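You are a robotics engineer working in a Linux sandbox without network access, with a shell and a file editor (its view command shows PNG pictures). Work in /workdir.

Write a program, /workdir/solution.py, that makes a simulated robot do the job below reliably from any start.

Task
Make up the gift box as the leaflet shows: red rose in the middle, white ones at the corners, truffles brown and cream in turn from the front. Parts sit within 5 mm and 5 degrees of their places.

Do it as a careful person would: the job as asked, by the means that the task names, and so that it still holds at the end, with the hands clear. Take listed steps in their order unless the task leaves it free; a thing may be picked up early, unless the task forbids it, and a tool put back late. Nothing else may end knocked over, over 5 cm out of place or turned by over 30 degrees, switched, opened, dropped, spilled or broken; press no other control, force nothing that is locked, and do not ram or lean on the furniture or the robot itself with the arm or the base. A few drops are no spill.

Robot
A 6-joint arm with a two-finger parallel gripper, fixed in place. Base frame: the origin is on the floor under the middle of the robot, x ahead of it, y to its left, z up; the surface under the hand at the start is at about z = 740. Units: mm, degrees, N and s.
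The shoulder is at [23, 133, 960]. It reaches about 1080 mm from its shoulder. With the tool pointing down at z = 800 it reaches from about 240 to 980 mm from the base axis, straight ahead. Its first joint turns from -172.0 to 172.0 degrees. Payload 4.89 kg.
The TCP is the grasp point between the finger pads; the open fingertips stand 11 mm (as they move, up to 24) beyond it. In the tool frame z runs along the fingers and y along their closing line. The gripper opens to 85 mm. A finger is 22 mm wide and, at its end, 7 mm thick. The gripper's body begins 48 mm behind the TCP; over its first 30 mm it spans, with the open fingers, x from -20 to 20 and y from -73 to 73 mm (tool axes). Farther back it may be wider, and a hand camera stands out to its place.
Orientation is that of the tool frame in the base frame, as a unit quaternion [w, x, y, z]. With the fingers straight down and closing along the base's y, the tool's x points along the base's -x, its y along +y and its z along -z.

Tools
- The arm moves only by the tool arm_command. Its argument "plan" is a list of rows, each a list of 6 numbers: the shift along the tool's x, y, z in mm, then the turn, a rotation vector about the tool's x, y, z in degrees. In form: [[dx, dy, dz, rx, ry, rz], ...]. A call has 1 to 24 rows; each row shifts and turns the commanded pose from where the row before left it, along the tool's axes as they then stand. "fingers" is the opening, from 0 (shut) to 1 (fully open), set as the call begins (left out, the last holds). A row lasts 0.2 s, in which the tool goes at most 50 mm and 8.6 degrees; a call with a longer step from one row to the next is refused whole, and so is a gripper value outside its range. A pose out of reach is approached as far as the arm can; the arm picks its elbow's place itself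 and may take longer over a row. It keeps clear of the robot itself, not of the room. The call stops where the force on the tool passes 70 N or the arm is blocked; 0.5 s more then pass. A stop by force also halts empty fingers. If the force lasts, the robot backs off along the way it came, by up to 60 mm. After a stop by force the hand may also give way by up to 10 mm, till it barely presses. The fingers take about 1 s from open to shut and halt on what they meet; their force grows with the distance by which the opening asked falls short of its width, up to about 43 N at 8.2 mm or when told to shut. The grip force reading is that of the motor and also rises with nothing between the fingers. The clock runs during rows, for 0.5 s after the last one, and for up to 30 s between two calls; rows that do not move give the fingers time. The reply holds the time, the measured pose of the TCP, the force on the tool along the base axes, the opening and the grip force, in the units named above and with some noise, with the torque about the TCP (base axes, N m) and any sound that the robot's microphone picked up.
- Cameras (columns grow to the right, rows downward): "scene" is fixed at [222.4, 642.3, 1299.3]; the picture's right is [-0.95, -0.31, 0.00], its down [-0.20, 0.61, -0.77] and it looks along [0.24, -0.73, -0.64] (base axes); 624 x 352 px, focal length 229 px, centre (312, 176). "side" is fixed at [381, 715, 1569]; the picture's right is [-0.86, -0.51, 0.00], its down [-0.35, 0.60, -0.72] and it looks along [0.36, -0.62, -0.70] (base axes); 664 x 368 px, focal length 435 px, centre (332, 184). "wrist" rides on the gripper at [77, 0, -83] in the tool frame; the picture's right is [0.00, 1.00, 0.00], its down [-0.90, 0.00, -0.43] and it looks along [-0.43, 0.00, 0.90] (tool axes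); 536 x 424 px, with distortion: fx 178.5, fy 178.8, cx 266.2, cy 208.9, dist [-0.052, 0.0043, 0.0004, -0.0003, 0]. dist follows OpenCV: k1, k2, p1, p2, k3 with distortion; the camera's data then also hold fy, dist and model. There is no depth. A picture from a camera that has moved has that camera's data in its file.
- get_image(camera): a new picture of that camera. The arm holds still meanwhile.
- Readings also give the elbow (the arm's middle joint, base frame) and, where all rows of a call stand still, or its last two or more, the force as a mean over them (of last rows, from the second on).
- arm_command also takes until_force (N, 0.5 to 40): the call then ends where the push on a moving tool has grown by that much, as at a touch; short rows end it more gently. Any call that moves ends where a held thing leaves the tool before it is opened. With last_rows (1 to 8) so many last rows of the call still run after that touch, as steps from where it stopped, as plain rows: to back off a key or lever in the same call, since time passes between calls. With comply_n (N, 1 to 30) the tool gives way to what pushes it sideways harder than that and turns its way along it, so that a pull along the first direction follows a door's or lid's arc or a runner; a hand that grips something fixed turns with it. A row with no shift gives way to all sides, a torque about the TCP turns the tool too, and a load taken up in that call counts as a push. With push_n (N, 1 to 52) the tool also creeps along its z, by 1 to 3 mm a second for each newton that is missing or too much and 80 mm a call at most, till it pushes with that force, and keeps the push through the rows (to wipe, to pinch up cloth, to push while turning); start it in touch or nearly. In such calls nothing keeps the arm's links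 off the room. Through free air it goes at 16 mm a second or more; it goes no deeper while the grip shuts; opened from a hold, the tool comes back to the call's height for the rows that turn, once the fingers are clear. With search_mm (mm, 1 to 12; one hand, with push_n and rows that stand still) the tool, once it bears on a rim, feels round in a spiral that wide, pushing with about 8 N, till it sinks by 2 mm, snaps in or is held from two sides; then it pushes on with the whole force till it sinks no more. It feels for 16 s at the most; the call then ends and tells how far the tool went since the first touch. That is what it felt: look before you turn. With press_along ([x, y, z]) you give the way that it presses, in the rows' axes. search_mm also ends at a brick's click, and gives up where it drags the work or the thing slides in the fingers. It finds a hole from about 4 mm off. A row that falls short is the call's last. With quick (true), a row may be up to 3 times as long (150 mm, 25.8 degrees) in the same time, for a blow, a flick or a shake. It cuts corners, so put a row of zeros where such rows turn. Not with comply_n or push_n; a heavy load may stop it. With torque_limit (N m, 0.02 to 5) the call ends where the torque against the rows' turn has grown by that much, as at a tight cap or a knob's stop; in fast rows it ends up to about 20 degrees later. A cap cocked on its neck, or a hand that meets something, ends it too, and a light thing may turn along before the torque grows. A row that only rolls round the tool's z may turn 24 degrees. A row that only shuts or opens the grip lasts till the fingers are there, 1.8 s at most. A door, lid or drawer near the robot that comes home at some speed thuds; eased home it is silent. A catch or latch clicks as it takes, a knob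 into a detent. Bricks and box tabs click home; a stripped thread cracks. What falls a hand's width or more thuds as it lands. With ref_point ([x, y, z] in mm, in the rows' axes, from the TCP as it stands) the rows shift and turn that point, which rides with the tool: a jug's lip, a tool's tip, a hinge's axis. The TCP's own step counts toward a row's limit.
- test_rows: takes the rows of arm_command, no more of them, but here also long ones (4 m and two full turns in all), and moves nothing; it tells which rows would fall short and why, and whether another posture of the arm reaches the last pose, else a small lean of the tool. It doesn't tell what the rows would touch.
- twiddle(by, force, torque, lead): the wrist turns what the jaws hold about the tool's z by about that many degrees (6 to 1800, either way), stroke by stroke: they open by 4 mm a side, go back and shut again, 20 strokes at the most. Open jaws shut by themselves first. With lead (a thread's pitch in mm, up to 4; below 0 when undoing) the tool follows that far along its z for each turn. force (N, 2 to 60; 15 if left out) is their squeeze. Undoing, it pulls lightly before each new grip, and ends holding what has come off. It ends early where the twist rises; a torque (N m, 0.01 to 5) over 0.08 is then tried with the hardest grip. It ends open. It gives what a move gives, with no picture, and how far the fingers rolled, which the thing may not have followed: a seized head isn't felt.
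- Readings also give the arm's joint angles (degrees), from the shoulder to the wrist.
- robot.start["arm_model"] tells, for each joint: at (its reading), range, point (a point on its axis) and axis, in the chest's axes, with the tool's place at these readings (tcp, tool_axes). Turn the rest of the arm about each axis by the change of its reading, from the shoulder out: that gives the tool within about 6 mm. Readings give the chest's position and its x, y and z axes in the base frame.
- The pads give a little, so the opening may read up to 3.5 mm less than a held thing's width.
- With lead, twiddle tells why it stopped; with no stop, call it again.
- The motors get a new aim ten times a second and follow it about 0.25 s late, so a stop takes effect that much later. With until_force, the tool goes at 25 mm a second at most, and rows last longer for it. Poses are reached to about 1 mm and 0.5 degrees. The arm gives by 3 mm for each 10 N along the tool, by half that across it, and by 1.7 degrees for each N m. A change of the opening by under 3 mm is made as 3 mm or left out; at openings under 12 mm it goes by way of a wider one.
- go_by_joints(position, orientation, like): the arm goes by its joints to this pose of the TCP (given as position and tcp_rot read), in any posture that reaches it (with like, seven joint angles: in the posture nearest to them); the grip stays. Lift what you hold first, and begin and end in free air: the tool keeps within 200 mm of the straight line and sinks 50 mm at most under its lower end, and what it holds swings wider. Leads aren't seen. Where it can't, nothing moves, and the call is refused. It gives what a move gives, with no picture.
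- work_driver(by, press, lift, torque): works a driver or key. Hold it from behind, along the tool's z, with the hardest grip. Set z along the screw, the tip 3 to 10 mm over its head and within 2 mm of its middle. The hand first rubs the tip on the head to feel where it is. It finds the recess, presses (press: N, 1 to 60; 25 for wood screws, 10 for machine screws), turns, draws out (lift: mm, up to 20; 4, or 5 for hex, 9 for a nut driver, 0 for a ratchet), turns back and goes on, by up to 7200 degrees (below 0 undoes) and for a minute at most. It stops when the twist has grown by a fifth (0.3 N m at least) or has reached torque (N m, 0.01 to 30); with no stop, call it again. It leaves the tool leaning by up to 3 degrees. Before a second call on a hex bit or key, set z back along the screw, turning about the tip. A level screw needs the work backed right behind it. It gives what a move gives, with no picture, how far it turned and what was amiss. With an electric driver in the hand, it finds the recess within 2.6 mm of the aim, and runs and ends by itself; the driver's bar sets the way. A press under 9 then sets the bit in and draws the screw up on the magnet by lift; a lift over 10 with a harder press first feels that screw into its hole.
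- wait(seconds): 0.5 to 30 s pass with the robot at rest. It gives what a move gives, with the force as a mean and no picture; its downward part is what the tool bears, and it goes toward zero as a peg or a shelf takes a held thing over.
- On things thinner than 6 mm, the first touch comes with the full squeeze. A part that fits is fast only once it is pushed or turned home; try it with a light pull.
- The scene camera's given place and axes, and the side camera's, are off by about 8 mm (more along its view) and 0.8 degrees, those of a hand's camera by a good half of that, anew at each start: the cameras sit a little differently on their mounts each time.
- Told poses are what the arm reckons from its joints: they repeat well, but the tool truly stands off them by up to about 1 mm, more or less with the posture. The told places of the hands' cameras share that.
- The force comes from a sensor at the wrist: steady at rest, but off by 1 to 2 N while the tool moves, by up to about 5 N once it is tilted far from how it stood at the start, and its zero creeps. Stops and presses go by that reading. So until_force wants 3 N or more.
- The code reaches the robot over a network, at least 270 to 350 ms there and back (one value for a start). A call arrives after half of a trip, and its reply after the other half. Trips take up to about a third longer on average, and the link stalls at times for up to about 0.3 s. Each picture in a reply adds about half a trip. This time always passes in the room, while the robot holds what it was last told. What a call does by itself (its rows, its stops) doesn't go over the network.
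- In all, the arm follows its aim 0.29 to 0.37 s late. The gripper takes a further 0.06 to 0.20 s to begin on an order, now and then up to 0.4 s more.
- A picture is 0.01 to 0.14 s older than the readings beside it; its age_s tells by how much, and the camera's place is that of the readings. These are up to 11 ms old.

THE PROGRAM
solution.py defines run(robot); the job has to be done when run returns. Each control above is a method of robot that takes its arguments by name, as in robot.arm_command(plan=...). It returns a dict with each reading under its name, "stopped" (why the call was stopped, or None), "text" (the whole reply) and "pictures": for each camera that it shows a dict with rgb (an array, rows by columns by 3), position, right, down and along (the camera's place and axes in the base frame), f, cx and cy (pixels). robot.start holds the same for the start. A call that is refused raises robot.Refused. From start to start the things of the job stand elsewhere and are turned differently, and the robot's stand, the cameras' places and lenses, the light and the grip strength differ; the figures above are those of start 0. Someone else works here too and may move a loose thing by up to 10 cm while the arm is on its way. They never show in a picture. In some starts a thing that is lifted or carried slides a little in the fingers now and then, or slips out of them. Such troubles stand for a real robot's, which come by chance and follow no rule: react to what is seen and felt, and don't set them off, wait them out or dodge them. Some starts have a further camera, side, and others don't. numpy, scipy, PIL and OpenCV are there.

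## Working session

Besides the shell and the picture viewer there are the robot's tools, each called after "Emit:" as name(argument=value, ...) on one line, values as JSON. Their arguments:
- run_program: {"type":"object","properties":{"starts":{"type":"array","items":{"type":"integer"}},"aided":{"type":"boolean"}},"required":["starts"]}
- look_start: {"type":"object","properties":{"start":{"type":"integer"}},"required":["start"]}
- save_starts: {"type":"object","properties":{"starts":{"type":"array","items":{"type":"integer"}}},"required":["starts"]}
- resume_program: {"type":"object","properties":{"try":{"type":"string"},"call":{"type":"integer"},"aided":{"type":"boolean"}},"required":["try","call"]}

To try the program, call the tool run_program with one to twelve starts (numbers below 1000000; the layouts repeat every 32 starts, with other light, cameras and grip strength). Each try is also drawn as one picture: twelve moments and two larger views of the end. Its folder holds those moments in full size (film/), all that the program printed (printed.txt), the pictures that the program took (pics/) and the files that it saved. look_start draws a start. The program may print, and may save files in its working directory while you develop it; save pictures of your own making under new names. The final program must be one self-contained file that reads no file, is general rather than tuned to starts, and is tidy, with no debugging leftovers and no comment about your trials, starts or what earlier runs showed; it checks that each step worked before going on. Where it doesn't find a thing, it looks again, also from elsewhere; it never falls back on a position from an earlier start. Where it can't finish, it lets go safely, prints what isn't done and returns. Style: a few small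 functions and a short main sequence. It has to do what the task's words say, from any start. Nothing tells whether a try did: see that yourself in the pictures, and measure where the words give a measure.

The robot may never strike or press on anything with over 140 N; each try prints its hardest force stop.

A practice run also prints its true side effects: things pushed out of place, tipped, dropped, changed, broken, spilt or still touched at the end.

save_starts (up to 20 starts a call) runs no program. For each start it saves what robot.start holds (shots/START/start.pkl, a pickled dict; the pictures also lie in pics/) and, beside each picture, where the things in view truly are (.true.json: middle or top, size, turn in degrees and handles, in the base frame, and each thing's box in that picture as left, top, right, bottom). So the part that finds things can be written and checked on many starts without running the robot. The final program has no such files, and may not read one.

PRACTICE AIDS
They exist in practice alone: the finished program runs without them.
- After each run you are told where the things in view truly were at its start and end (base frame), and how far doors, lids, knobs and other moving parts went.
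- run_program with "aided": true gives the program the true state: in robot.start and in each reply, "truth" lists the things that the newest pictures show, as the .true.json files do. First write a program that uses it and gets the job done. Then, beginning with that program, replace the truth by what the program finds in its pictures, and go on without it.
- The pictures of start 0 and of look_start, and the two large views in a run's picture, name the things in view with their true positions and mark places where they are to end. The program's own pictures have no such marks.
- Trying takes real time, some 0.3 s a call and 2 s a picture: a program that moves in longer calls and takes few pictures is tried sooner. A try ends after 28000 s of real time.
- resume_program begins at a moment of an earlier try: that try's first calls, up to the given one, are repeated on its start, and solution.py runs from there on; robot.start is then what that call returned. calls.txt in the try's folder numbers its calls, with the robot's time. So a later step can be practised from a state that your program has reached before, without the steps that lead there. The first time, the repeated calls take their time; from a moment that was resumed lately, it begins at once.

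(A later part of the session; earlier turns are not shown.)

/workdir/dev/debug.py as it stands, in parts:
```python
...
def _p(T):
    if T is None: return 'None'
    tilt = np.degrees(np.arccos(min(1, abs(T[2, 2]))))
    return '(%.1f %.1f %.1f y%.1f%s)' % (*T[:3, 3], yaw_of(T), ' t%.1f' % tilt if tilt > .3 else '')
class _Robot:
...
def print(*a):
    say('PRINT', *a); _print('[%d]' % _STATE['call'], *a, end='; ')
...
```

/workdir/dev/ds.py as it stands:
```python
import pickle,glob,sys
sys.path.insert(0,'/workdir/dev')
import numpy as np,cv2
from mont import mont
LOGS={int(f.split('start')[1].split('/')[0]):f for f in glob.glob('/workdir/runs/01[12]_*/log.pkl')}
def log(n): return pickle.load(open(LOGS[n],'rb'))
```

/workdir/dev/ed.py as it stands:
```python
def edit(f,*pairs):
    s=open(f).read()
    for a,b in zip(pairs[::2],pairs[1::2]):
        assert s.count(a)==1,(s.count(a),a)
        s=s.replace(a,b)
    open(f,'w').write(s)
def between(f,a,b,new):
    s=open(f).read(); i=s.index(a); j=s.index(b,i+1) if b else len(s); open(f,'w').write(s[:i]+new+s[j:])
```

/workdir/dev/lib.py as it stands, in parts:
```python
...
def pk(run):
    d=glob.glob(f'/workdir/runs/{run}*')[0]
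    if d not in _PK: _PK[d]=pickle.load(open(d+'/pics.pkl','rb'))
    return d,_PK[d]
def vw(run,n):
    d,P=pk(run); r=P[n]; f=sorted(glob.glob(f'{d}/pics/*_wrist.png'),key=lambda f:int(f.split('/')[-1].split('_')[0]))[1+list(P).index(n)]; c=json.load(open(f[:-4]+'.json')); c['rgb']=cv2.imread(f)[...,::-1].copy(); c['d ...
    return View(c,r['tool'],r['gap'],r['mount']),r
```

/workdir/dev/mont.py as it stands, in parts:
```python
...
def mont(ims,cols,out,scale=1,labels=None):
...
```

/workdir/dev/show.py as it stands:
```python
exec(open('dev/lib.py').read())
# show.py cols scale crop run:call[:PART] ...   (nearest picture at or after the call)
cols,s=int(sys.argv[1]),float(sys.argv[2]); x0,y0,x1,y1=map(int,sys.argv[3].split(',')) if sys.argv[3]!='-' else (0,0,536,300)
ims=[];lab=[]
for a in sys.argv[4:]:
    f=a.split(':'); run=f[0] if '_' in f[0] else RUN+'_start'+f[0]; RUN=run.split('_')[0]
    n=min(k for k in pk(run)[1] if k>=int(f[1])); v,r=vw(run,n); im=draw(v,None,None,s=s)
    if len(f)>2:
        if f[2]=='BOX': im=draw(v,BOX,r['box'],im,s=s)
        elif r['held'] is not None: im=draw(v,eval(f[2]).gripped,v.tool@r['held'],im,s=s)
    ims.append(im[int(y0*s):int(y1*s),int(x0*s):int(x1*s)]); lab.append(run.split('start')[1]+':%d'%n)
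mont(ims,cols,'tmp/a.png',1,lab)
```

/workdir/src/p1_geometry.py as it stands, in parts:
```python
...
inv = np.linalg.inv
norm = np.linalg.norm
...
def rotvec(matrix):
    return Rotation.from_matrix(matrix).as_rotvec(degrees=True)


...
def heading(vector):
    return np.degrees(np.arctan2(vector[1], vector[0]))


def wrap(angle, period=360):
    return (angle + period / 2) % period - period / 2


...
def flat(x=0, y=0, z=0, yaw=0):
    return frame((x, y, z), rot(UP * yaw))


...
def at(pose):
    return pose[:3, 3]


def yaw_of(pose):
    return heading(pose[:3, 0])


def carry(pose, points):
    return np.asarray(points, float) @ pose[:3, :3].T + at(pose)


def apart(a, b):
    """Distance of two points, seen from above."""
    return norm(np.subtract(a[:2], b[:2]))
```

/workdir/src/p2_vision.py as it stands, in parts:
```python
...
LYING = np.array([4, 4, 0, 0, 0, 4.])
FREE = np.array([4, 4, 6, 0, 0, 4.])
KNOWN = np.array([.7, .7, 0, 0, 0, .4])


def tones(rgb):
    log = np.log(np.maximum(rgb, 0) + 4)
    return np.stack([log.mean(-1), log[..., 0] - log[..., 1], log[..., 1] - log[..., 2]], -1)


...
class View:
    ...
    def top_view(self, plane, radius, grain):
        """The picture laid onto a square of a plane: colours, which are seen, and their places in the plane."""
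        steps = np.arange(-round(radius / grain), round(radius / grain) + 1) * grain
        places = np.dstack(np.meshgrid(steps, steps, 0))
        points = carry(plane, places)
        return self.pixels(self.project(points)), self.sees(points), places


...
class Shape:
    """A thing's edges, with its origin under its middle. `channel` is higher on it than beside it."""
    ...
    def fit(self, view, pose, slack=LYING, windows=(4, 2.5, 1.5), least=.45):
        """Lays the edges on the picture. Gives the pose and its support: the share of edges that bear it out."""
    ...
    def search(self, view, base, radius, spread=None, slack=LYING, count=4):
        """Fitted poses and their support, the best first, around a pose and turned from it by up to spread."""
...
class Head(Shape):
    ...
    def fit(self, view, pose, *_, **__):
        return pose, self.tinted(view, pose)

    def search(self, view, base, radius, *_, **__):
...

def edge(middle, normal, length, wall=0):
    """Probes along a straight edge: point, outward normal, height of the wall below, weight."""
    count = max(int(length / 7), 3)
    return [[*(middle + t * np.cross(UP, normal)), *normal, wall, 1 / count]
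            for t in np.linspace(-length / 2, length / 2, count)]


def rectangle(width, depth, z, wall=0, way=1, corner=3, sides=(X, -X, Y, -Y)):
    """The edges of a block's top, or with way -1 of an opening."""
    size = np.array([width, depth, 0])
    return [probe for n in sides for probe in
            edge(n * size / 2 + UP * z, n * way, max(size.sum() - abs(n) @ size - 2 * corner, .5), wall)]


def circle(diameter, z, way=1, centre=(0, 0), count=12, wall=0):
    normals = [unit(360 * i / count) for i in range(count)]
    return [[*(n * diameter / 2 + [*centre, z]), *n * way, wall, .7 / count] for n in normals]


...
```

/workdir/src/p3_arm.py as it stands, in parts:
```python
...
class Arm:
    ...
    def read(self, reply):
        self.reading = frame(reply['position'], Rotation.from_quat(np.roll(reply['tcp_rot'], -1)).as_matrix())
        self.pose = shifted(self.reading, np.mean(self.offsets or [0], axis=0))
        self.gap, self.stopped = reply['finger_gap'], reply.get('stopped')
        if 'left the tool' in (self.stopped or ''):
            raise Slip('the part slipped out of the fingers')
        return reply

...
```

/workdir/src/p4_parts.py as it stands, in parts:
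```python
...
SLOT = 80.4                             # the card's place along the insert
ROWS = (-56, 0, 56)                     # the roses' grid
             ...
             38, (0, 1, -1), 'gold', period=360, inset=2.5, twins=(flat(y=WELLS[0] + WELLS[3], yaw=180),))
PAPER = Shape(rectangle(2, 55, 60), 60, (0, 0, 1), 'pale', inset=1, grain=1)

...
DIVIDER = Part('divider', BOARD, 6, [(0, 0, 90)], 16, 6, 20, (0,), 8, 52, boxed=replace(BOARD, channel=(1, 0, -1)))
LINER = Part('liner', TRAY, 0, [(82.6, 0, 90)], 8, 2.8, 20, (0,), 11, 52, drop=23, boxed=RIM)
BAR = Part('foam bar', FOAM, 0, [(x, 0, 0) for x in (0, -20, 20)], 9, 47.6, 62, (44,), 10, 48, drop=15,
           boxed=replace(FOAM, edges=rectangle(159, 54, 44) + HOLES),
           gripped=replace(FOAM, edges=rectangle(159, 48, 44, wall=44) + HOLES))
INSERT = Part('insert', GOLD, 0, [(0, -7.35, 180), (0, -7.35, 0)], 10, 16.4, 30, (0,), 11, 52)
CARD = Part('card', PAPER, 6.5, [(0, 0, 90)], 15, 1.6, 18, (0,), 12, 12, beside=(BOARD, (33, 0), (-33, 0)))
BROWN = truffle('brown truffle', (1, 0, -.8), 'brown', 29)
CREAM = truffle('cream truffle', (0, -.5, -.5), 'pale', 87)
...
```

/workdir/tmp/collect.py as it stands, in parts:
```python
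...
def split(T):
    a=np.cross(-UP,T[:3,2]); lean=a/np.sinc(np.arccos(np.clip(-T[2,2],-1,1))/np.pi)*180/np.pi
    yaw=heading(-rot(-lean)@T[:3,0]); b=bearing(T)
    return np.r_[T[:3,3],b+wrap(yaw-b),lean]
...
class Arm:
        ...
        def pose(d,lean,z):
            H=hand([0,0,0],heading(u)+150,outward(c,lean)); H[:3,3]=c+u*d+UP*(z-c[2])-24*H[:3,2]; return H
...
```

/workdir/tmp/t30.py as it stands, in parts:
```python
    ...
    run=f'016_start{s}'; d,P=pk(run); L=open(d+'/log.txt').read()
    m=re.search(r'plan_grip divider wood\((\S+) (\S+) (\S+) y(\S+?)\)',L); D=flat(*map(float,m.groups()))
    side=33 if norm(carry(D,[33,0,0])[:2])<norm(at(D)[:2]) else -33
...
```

View /workdir/tmp/a.png

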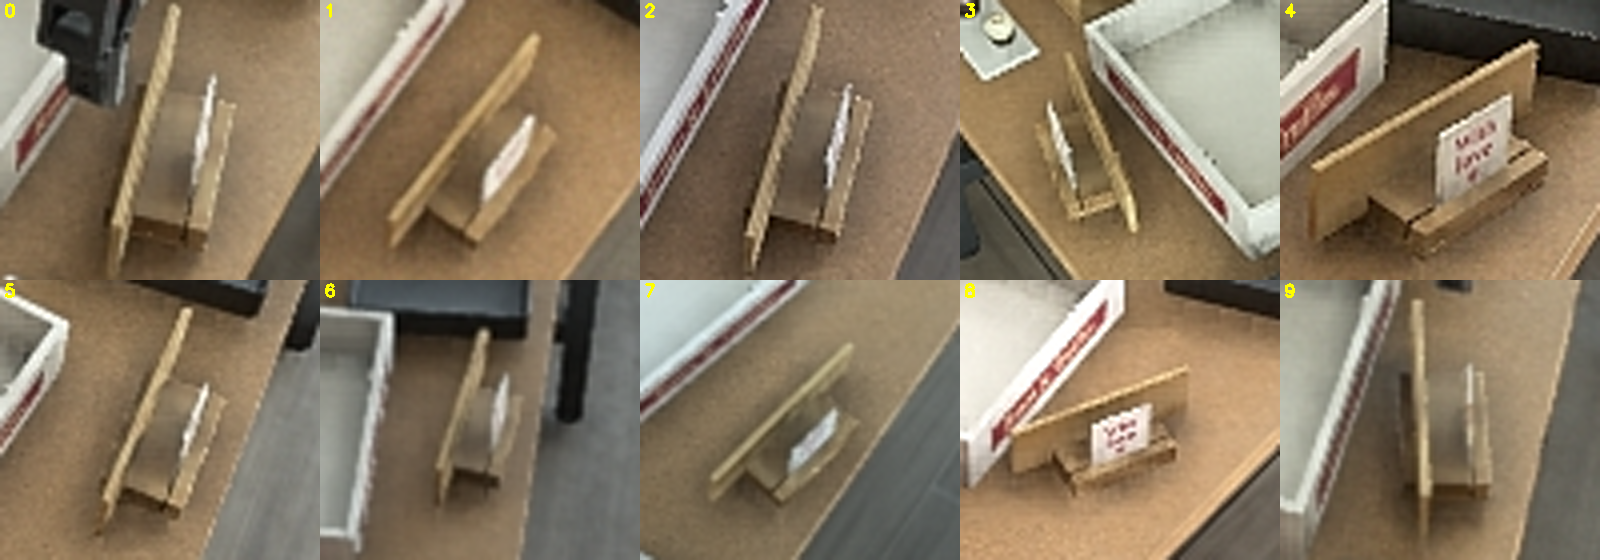

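```bash
cd /workdir && sed -n 257,280p runs/016_start33/log.txt | cut -c1-170; echo; sed -n 376,421p runs/016_start33/log.txt | cut -c1-170; for s in 32 33 35 36 37; do cat runs/016_start$s/printed.txt | cut -c1-1200; echo; done
```

```text
[320 640s] INSTALL red rose
[322 644s]     search red [[(848.5 215.8 745.0 y-102.7) 1.00]]
[322 644s]   plan_grip red rose red(848.5 215.8 745.0 y-102.7)1.00 -> [(848.5 215.8 838.1 y-102.7) (848.5 215.8 745.0 y77.3)] 
[323 646s]    grip 52.0 -> 52.0 f0.1 F[-0.4, 0.4, 0.3]
[325 649s]     fit red by (0.0 -0.0 0.0 y-0.0) 0.96
[328 656s]   enter (848.5 215.8 838.1 y-102.7) 22 -> -0.55 
[329 657s]    grip 43.0 -> 42.8 f0.1 F[0.1, 0.8, 0.2]
[330 659s]    grip 40.0 -> 40.0 f0.1 F[-0.4, 0.6, 0.2]
[331 661s]    grip 37.0 -> 36.7 f0.0 F[-0.4, 0.5, -0.1]
[332 663s]    grip 34.0 -> 35.6 f3.4 F[-0.3, 0.6, 0.6]
[333 664s] PUT red rose
[335 670s]   see_held v red rose -> None [ 1.   6.8 92.6] up[ -1.   -7.3 -99.7]
[335 670s]     fit white by (-0.7 -0.5 0.0 y-0.1) 1.00
[335 670s]     fit green by (0.0 -0.6 0.0 y0.1) 0.71
[335 670s]   see_built v foam bar -> True (-39.5 -2.6 12.0 y-0.1)
[341 684s]   enter (724.9 -19.8 841.9 y138.5 t4.2) 47 2.50 -> 0.95 
[343 686s]    grip 43.3 -> 43.6 f0.1 F[0.0, 0.4, 0.4]
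[344 688s] INSPECT red rose
[346 690s]     fit white by (0.3 0.1 0.0 y-0.0) 0.92
[346 690s]     fit red by (0.0 0.0 0.0 y0.0) 1.00
[346 690s]   see_built v red rose [4. 4. 0. 0. 0. 4.] -> True (-39.5 -2.6 11.0 y44.9)
[346 690s]     fit green by (-0.2 0.0 0.0 y-0.1) 0.75
[346 690s]   see_built v foam bar -> True (-39.6 -2.6 12.0 y-0.2)
[346 690s] INSTALL white rose

[460 890s] INSTALL white rose
[462 894s]     search white []
[464 896s]     search white [[(772.3 275.4 745.0 y35.5) 1.00]]
[466 898s]     search white []
[468 902s]     search white [[(779.7 44.3 745.0 y-47.2) 0.56]]
[470 904s]     search white [[(780.4 43.7 745.0 y-32.3) 0.48]]
[472 908s]     search white []
[474 911s]     search white [[(999.7 -514.6 745.0 y132.3) 0.08]]
[482 928s]   survey [white rose pink rose pink rose] 740 9 -> None wood(703.2 277.0 746.0 y8.9)0.62 wood(573.3 -132.2 746.0 y1.0)0.57 wood(750.8 -661.2 746.0 y90.0)0.63 w
[484 934s]     search white []
[486 936s]     search white [[(765.6 269.3 745.0 y-141.9) 1.00]]
[488 938s]     search white []
[496 953s]   survey [white rose pink rose pink rose] 860 -9 -> None wood(703.2 277.0 746.0 y8.9)0.62 wood(573.3 -132.2 746.0 y1.0)0.57 wood(750.8 -661.2 746.0 y90.0)0.63 
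[499 962s]     search white []
[501 964s]     search white [[(769.4 269.5 745.0 y43.0) 1.00]]
[503 966s]     search white []
[503 966s] PRINT no white rose is in sight
[503 966s] PUT_BACK white rose
[512 983s]   survey [white rose pink rose pink rose] 740 9 -> None wood(703.2 277.0 746.0 y8.9)0.62 wood(573.3 -132.2 746.0 y1.0)0.57 wood(750.8 -661.2 746.0 y90.0)0.63 w
[514 989s]     search white []
[516 991s]     search white [[(766.0 269.3 745.0 y40.1) 1.00]]
[518 993s]     search white []
[526 1008s]   survey [white rose pink rose pink rose] 860 -9 -> None wood(703.2 277.0 746.0 y8.9)0.62 wood(573.3 -132.2 746.0 y1.0)0.57 wood(750.8 -661.2 746.0 y90.0)0.63
[529 1016s]     search white []
[531 1019s]     search white [[(769.8 269.5 745.0 y39.1) 1.00]]
[531 1019s]   plan_grip white rose white(769.8 269.5 745.0 y39.1)1.00 -> [(769.8 269.5 838.1 y-140.9) (769.8 269.5 745.0 y39.1)] 
[532 1020s]    grip 52.0 -> 51.7 f0.1 F[-0.3, 0.7, 0.4]
[534 1026s]     fit white by (-0.0 0.0 0.0 y0.0) 0.08
[534 1026s] PRINT the white rose is no longer there
[534 1026s] PUT_BACK white rose
[537 1030s]     search white []
[539 1032s]     search white [[(763.2 267.7 745.0 y-143.2) 1.00]]
[539 1032s]   plan_grip white rose white(763.2 267.7 745.0 y-143.2)1.00 -> [(763.2 267.7 838.1 y-143.2) (763.2 267.7 745.0 y36.8)] 
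[540 1034s]    grip 52.0 -> 52.0 f0.0 F[-0.2, 0.7, -0.1]
[542 1036s]     fit white by (0.0 0.0 0.0 y-0.0) 0.33
[542 1036s] PRINT the white rose is no longer there
[542 1036s] PUT_BACK white rose
[545 1039s]     search white []
[547 1041s]     search white [[(761.8 267.4 745.0 y45.2) 1.00]]
[547 1041s]   plan_grip white rose white(761.8 267.4 745.0 y45.2)1.00 -> [(761.8 267.4 838.1 y-134.8) (761.8 267.4 745.0 y45.2)] 
[548 1043s]    grip 52.0 -> 52.0 f0.0 F[-0.4, 0.4, -0.5]
[550 1045s]     fit white by (0.0 -0.0 0.0 y-0.0) 0.46
[550 1045s] PRINT the white rose is no longer there
[550 1045s] PUT_BACK white rose
[551 1047s] PRINT SKIP gave up on the white rose
[551 1047s] INSTALL pink rose
[59] the part slipped out of the fingers; [152] the foam bar sits askew in the hand; [230] the brown truffle sits askew in the hand; [249] the brown truffle sits askew in the hand; [272] the brown truffle sits askew in the hand; [292] the brown truffle sits askew in the hand; [299] SKIP gave up on the brown truffle; [382] the fingers met something at the card; [393] the fingers met something at the card; [401] the fingers met something at the card; [410] the fingers met something at the card; [411] SKIP gave up on the card; [589] the part slipped out of the fingers; [645] no pink rose is in sight; [667] the part slipped out of the fingers; [694] no pink rose is in sight; [712] no pink rose is in sight; [713] SKIP gave up on the pink rose; [730] no pink rose is in sight; [748] no pink rose is in sight; [766] no pink rose is in sight; [784] no pink rose is in sight; [785] SKIP gave up on the pink rose; [785] The gift box is made up.; 

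[120] the foam bar sits askew in the hand; [140] the foam bar sits askew in the hand; [385] the part slipped out of the fingers; [430] the part slipped out of the fingers; [503] no white rose is in sight; [534] the white rose is no longer there; [542] the white rose is no longer there; [550] the white rose is no longer there; [551] SKIP gave up on the white rose; [588] the part slipped out of the fingers; [649] the part slipped out of the fingers; [709] no pink rose is in sight; [731] no pink rose is in sight; [753] no pink rose is in sight; [775] no pink rose is in sight; [776] SKIP gave up on the pink rose; [776] The gift box is made up.; 

[103] the part slipped out of the fingers; [111] the foam bar is no longer there; [168] the foam bar sits askew in the hand; [343] the card sits askew in the hand; [366] the card sits askew in the hand; [386] the card sits askew in the hand; [412] the card sits askew in the hand; [418] SKIP gave up on the card; [556] the box is not where it was; [581] the fingers met something at the white rose; [594] the fingers met something at the white rose; [607] the fingers met something at the white rose; [608] SKIP gave up on the white rose; [620] the fingers met something at the white rose; [633] the fingers met something at the white rose; [646] the fingers met something at the white rose; [656] the fingers met something at the white rose; [657] SKIP gave up on the white rose; [703] the box is not where it was; [733] the box is not where it was; [756] the part slipped out of the fingers; [776] the box is not where it was; [782] SKIP gave up on the pink rose; [819] the pink rose does not go in; [863] the pink rose does not go in; [920] the pink rose does not go in; [966] the pink rose does not go in; [973] SKIP gave up on the pink rose; [993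] the box is not where it was; [1017] the box is 

[35] the part slipped out of the fingers; [100] the part slipped out of the fingers; [181] no foam bar is in sight; [199] no foam bar is in sight; [217] no foam bar is in sight; [235] no foam bar is in sight; [236] SKIP gave up on the foam bar; [248] the part slipped out of the fingers; [263] the part slipped out of the fingers; [286] the insert sits askew in the hand; [374] the brown truffle sits askew in the hand; [444] the card sits askew in the hand; [464] the card sits askew in the hand; [485] the card sits askew in the hand; [502] the card sits askew in the hand; [511] SKIP gave up on the card; ], [np.float64(60.0), np.float64(-87.0), np.float64(36.0), np.float64(-0.0), np.float64(-1.0), np.float64(-0.0), 0, 0.047619047619047616], [np.float64(67.5), np.float64(-87.0), np.float64(36.0), np.float64(-0.0), np.float64(-1.0), np.float64(-0.0), 0, 0.047619047619047616], [np.float64(75.0), np.float64(-87.0), np.float64(36.0), np.float64(-0.0), np.float64(-1.0), np.float64(-0.0), 0, 0.047619047619047616]], top=36, channel=(-0.33, -0.33, -0.33), colour='black', period=180, inset=4, spots=None, grain=3, twins=()), beside=()), place=array([[  1. ,   0. ,   0. , -38.3],
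       [  0. ,   1. ,   0. ,   0. ],
       [  0. ,   0. ,   1. ,   8. ],
       [  0. ,   0. ,   0. ,   1. ]]), base=None))


[306] the card sits askew in the hand; [454] the part slipped out of the fingers; [515] the white rose does not go in; [566] no white rose is in sight; [606] no white rose is in sight; [607] SKIP gave up on the white rose; [641] no white rose is in sight; [679] no white rose is in sight; [721] the white rose is no longer there; [729] the white rose is no longer there; [730] SKIP gave up on the white rose; [768] the part slipped out of the fingers; [807] the pink rose does not sit in its place; [866] the pink rose does not go in; [935] the pink rose does not go in; [982] the pink rose is no longer there; [1029] no pink rose is in sight; [1030] SKIP gave up on the pink rose; [1068] no pink rose is in sight; [1107] no pink rose is in sight; [1142] the pink rose is no longer there; [1185] the pink rose is no longer there; [1186] SKIP gave up on the pink rose; [1186] The gift box is made up.; 
```

```bash
cd /workdir && cat > tmp/t32.py <<'E'
exec(open('dev/lib.py').read())
import re
LOOSE=np.array([4,4,6,6,6,4.])
NAMES=dict(divider=DIVIDER,liner=LINER,foam=BAR,insert=INSERT,brown=BROWN,cream=CREAM,card=CARD)
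for s in (32,33,35,36,37,38):
    run=f'016_start{s}'
    try: d,P=pk(run)
    except Exception: continue
    L=open(d+'/log.txt').read().split('\n'); out=str(s)
    for i,l in enumerate(L):
        m=re.search('INSPECT (divider|liner|foam|insert|brown|cream)',l)
        if m:
            part=NAMES[m[1]]; n=int(l[1:].split()[0]); n=min(k for k in P if k>n); v,r=vw(run,n)
            nx=min(k for k in P if k>n); name,pose=P[nx]['built'][-1]
            if name!=part.name: continue
            box=P[nx]['box']
            p,sup=part.boxed.fit(v,box@pose,LOOSE,(6,4,2.5,1.5),least=.2); e=inv(box@pose)@p
            out+=' | %d %s z%.0f r%.0f p%.0f %.2f'%(n,m[1][:3],e[2,3],*rotvec(e[:3,:3])[:2],sup)
    print(out)
E
python3 tmp/t32.py
```

```text
32 | 47 div z-1 r1 p0 1.00 | 86 lin z2 r-1 p1 0.98 | 107 foa z1 r-1 p0 0.93 | 138 foa z-0 r1 p-0 0.96 | 182 foa z-3 r0 p-0 0.73 | 219 ins z-1 r-0 p-1 0.86 | 321 cre z-2 r-0 p-0 1.00 | 343 bro z-1 r-0 p-0 1.00 | 366 cre z-2 r-0 p-0 1.00
33 | 47 div z0 r-1 p-0 1.00 | 66 lin z-1 r-0 p-0 1.00 | 86 foa z-0 r-0 p0 0.98 | 109 foa z6 r5 p5 0.75 | 168 foa z-1 r1 p1 0.85 | 204 ins z-2 r0 p-0 0.91 | 226 bro z-2 r-0 p0 1.00 | 248 cre z-2 r-0 p0 1.00 | 270 bro z-2 r-0 p0 1.00 | 296 cre z-2 r-0 p0 1.00
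35 | 45 div z0 r0 p0 1.00 | 67 lin z-1 r-0 p1 0.94 | 91 foa z11 r-4 p8 0.96 | 142 foa z0 r1 p1 0.93 | 199 foa z0 r-0 p2 0.72 | 238 ins z-1 r-0 p-0 0.90 | 263 bro z-1 r-0 p-0 1.00 | 285 cre z-2 r-0 p-0 1.00 | 310 bro z-2 r-0 p-0 1.00 | 330 cre z-2 r-0 p-0 1.00
36 | 60 div z-0 r-1 p0 1.00 | 87 lin z3 r0 p-0 1.00 | 129 foa z11 r-4 p7 0.89 | 165 foa z-0 r1 p-1 0.86 | 318 ins z-1 r-1 p-0 0.86 | 341 bro z0 r0 p0 0.88 | 360 cre z-2 r-1 p-0 1.00 | 404 bro z-0 r-0 p-0 0.88 | 424 cre z-2 r-1 p-0 1.00
37 | 47 div z-1 r-1 p0 1.00 | 69 lin z3 r-0 p1 0.98 | 94 foa z11 r-3 p8 0.94 | 115 foa z4 r4 p3 0.74 | 149 foa z14 r-1 p9 0.93 | 174 ins z-2 r0 p-1 0.92 | 199 bro z-2 r-0 p0 1.00 | 224 cre z-2 r-0 p0 1.00 | 251 bro z-2 r-0 p0 1.00 | 275 cre z-2 r-0 p0 1.00
38 | 46 div z-1 r0 p-0 1.00
```

```bash
cd /workdir && cat > tmp/t33.py <<'E'
exec(open('dev/lib.py').read())
import re
H=Shape([probe for x in ROWS for probe in circle(9,43,-1,(x,0),12)],44,(-.8,1,-.2),'green')
for s in (32,33,35,36,37):
    run=f'016_start{s}'; d,P=pk(run)
    L=open(d+'/log.txt').read().split('\n'); out=str(s)
    for i,l in enumerate(L):
        m=re.search('INSPECT (foam)',l)
        if m:
            n=int(l[1:].split()[0]); n=min(k for k in P if k>n); v,r=vw(run,n)
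            nx=min(k for k in P if k>n); name,pose=P[nx]['built'][-1]
            box=P[nx]['box']; nom=box@flat(-38.3,56.3*round(pose[1,3]/56.3),12)
            p,sup=H.fit(v,nom,np.array([4,4,6,0,6,4.]),(6,4,2.5,1.5),least=.2); e=inv(nom)@p
            p2,sup2=H.fit(v,nom,LYING,(4,2.5,1.5),least=.2); e2=inv(nom)@p2
            out+=' | %d %.1f %.1f z%.0f p%.0f %.2f (%.1f %.1f %.2f)'%(n,*at(e),rotvec(e[:3,:3])[1],sup,*at(e2)[:2],sup2)
    print(out)
E
python3 tmp/t33.py;  python3 dev/show.py 2 1.5 - 016_start33:109 37:115
```

```text
32 | 107 -1.1 -0.5 z-1 p1 0.89 (-0.2 -0.1 0.83) | 138 -0.3 -1.5 z-1 p-1 1.00 (-1.1 -1.6 1.00) | 182 -0.8 -0.7 z-1 p-1 0.88 (-1.2 -0.7 0.92)
33 | 86 0.4 -1.1 z1 p-1 1.00 (-0.5 -1.3 1.00) | 109 -0.8 -1.9 z-1 p-1 1.00 (-1.5 -2.3 0.96) | 168 -0.7 -2.6 z0 p-1 0.83 (-1.0 -2.4 0.83)
35 | 91 -1.3 -3.5 z7 p-0 0.92 (-1.5 -5.2 0.59) | 142 -1.8 -1.2 z1 p1 0.93 (-1.5 -0.7 1.00) | 199 -2.8 -0.4 z1 p0 0.96 (-2.7 -0.2 1.00)
36 | 129 -1.3 -3.6 z4 p-1 0.61 (-2.6 -4.7 0.56) | 165 -2.0 -0.6 z-3 p-0 0.89 (-1.5 -1.3 0.88)
37 | 94 -1.1 -2.3 z9 p-0 0.96 (-1.4 -5.1 0.73) | 115 0.5 -1.9 z0 p-1 1.00 (-0.1 -1.9 1.00) | 149 0.8 -0.8 z7 p-0 0.92 (0.3 -0.1 0.74)
```

View /workdir/tmp/a.png

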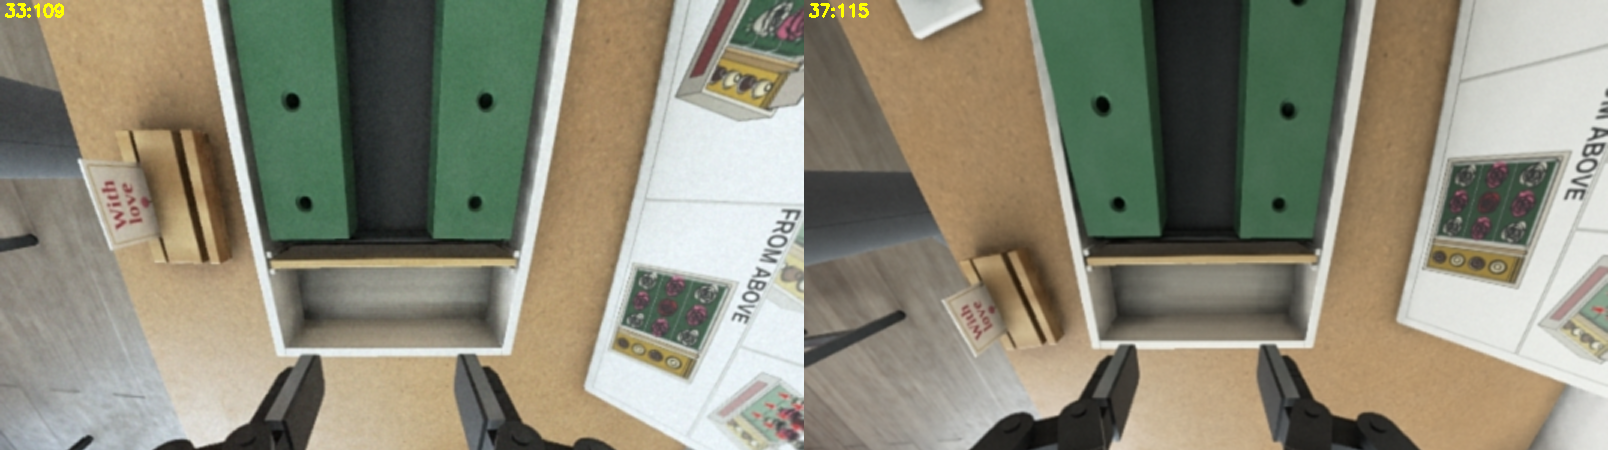

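```bash
cd /workdir && cp -r src tmp/src_v1 && cat > tmp/e1.py <<'E'
exec(open('dev/ed.py').read())
edit('src/p2_vision.py',
"KNOWN = np.array([.7, .7, 0, 0, 0, .4])\n", "LOOSE = np.array([4, 4, 6, 6, 6, 4.])\nKNOWN = np.array([.7, .7, 0, 0, 0, .4])\n",
"def edge(middle, normal", '''class Strip(Shape):
    """An upright card, found from above as a thin white line. Its y runs along the line."""

    def fit(self, view, pose, *_, **__):
        return (self.search(view, pose, 8) or [(pose, 0)])[0]

    def search(self, view, base, radius, *_, **__):
        rgb, seen, places = view.top_view(base @ flat(z=self.top), radius + 40, self.grain)
        blue = np.log(np.maximum(rgb[..., 2], 1))
        ridge = blue - ndimage.grey_opening(blue, size=round(9 / self.grain))
        labels, count = ndimage.label((ridge > .2) & (tones(rgb)[..., 2] < .3) & (blue > 4.7) & seen, np.ones((3, 3)))
        found = []
        for label in np.nonzero(np.bincount(labels.ravel())[1:] * self.grain ** 2 > 50)[0] + 1:
            line = places[labels == label]
            spread, axes = np.linalg.eigh(np.cov(line[:, :2].T))
            along, across = (line[:, :2] @ axes[:, ::-1]).T
            middle = axes @ [across.mean(), (along.min() + along.max()) / 2]
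            if spread[0] < 6 and abs(np.ptp(along) - 56) < 7 and norm(middle) < radius:
                found.append((base @ flat(*middle, 0, wrap(heading(axes[:, 0]), 180)), 1 - norm(middle) / 1000))
        return sorted(found, key=lambda f: -f[1])


def edge(middle, normal''')
edit('src/p4_parts.py',"PAPER = Shape(rectangle(2, 55, 60), 60, (0, 0, 1), 'pale', inset=1, grain=1)","PAPER = Strip(rectangle(2, 55, 60), 60, None, 'pale', period=360, grain=.7)")
E
python3 tmp/e1.py; cat > tmp/t34.py <<'E'
exec(open('dev/lib.py').read())
import re
for s in (32,33,35,36,37):
    run=f'016_start{s}'; d,P=pk(run); L=open(d+'/log.txt').read()
    m=re.search(r'plan_grip divider wood\((\S+) (\S+) (\S+) y(\S+?)\)',L); D=flat(*map(float,m.groups()))
    side=33 if norm(carry(D,[33,0,0])[:2])<norm(at(D)[:2]) else -33
    C=D@flat(side,0,.5); out=str(s)
    for n in re.findall(r'\[(\d+) \d+s\] +(?:search pale|fit pale)',L[L.index('INSTALL card'):]):
        v,r=vw(run,int(n))
        if r['held'] is not None: continue
        B=C if apart(at(v.pose),at(C))<120 else r['box']@flat(95,SLOT,46,90)
        f=PAPER.search(v,B,130); out+=' | %s%s '%(n,'h' if B is C else 'b')+','.join('%.1f %.1f y%.1f'%(*at(inv(B)@p)[:2],yaw_of(inv(B)@p)) for p,_ in f)
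    print(out)
E
python3 tmp/t34.py
```

```text
32 | 368h -2.2 0.7 y0.4 | 370h -3.1 0.4 y-0.3 | 372h  | 374h  | 376h 48.3 -86.5 y-14.0 | 379h 59.8 31.9 y-14.0 | 385h -2.5 0.7 y1.4,-14.9 -7.1 y3.3 | 388h 60.8 31.5 y-14.2 | 396h -1.5 -0.0 y1.5 | 399h  | 404h -1.5 0.3 y2.0 | 407h 
33 | 298h -2.5 0.3 y0.5 | 301h -0.3 1.1 y0.1 | 320b 
35 | 332h -2.7 0.3 y0.2 | 335h  | 354h -1.5 0.3 y-0.1 | 357h  | 377h  | 380h  | 394h -6.0 2.1 y-1.1 | 397h 
36 | 426h -3.9 -0.0 y0.1 | 428h -4.2 -0.0 y0.7 | 430h -0.9 0.3 y-0.0 | 432h -4.3 -0.0 y0.1 | 435h  | 452h -2.4 0.0 y0.9 | 455h  | 473h -2.5 -1.1 y1.4,76.3 2.6 y14.8 | 476h  | 493h -2.8 -1.4 y0.7,76.6 1.8 y14.5 | 496h 
37 | 277h -1.6 0.3 y0.6 | 280h  | 318h -0.2 0.4 y0.7 | 321h -0.1 1.4 y0.9 | 336b -68.6 26.8 y-89.9
```

```bash
cd /workdir && cat > tmp/t35.py <<'E'
exec(open('dev/lib.py').read())
import re
ims=[];lab=[]
for s,ns in ((32,(368,372,374,379,399)),(33,(301,320)),(35,(335,357,377)),(36,(435,473)),(37,(280,336))):
    run=f'016_start{s}'; d,P=pk(run); L=open(d+'/log.txt').read()
    m=re.search(r'plan_grip divider wood\((\S+) (\S+) (\S+) y(\S+?)\)',L); D=flat(*map(float,m.groups()))
    side=33 if norm(carry(D,[33,0,0])[:2])<norm(at(D)[:2]) else -33
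    C=D@flat(side,0,.5)
    for n in ns:
        v,r=vw(run,n); B=C if apart(at(v.pose),at(C))<120 else r['box']@flat(95,SLOT,46,90)
        rgb,seen,_=v.top_view(B@flat(z=60),55,.5); rgb[~seen]*=[1,1,.3]; ims.append(np.ascontiguousarray(rgb[::-1,:,::-1].clip(0,255).astype(np.uint8))); lab.append(f'{s}:{n}')
mont(ims,7,'tmp/a.png',1,lab)
E
python3 tmp/t35.py
```

```text
(no output)
```

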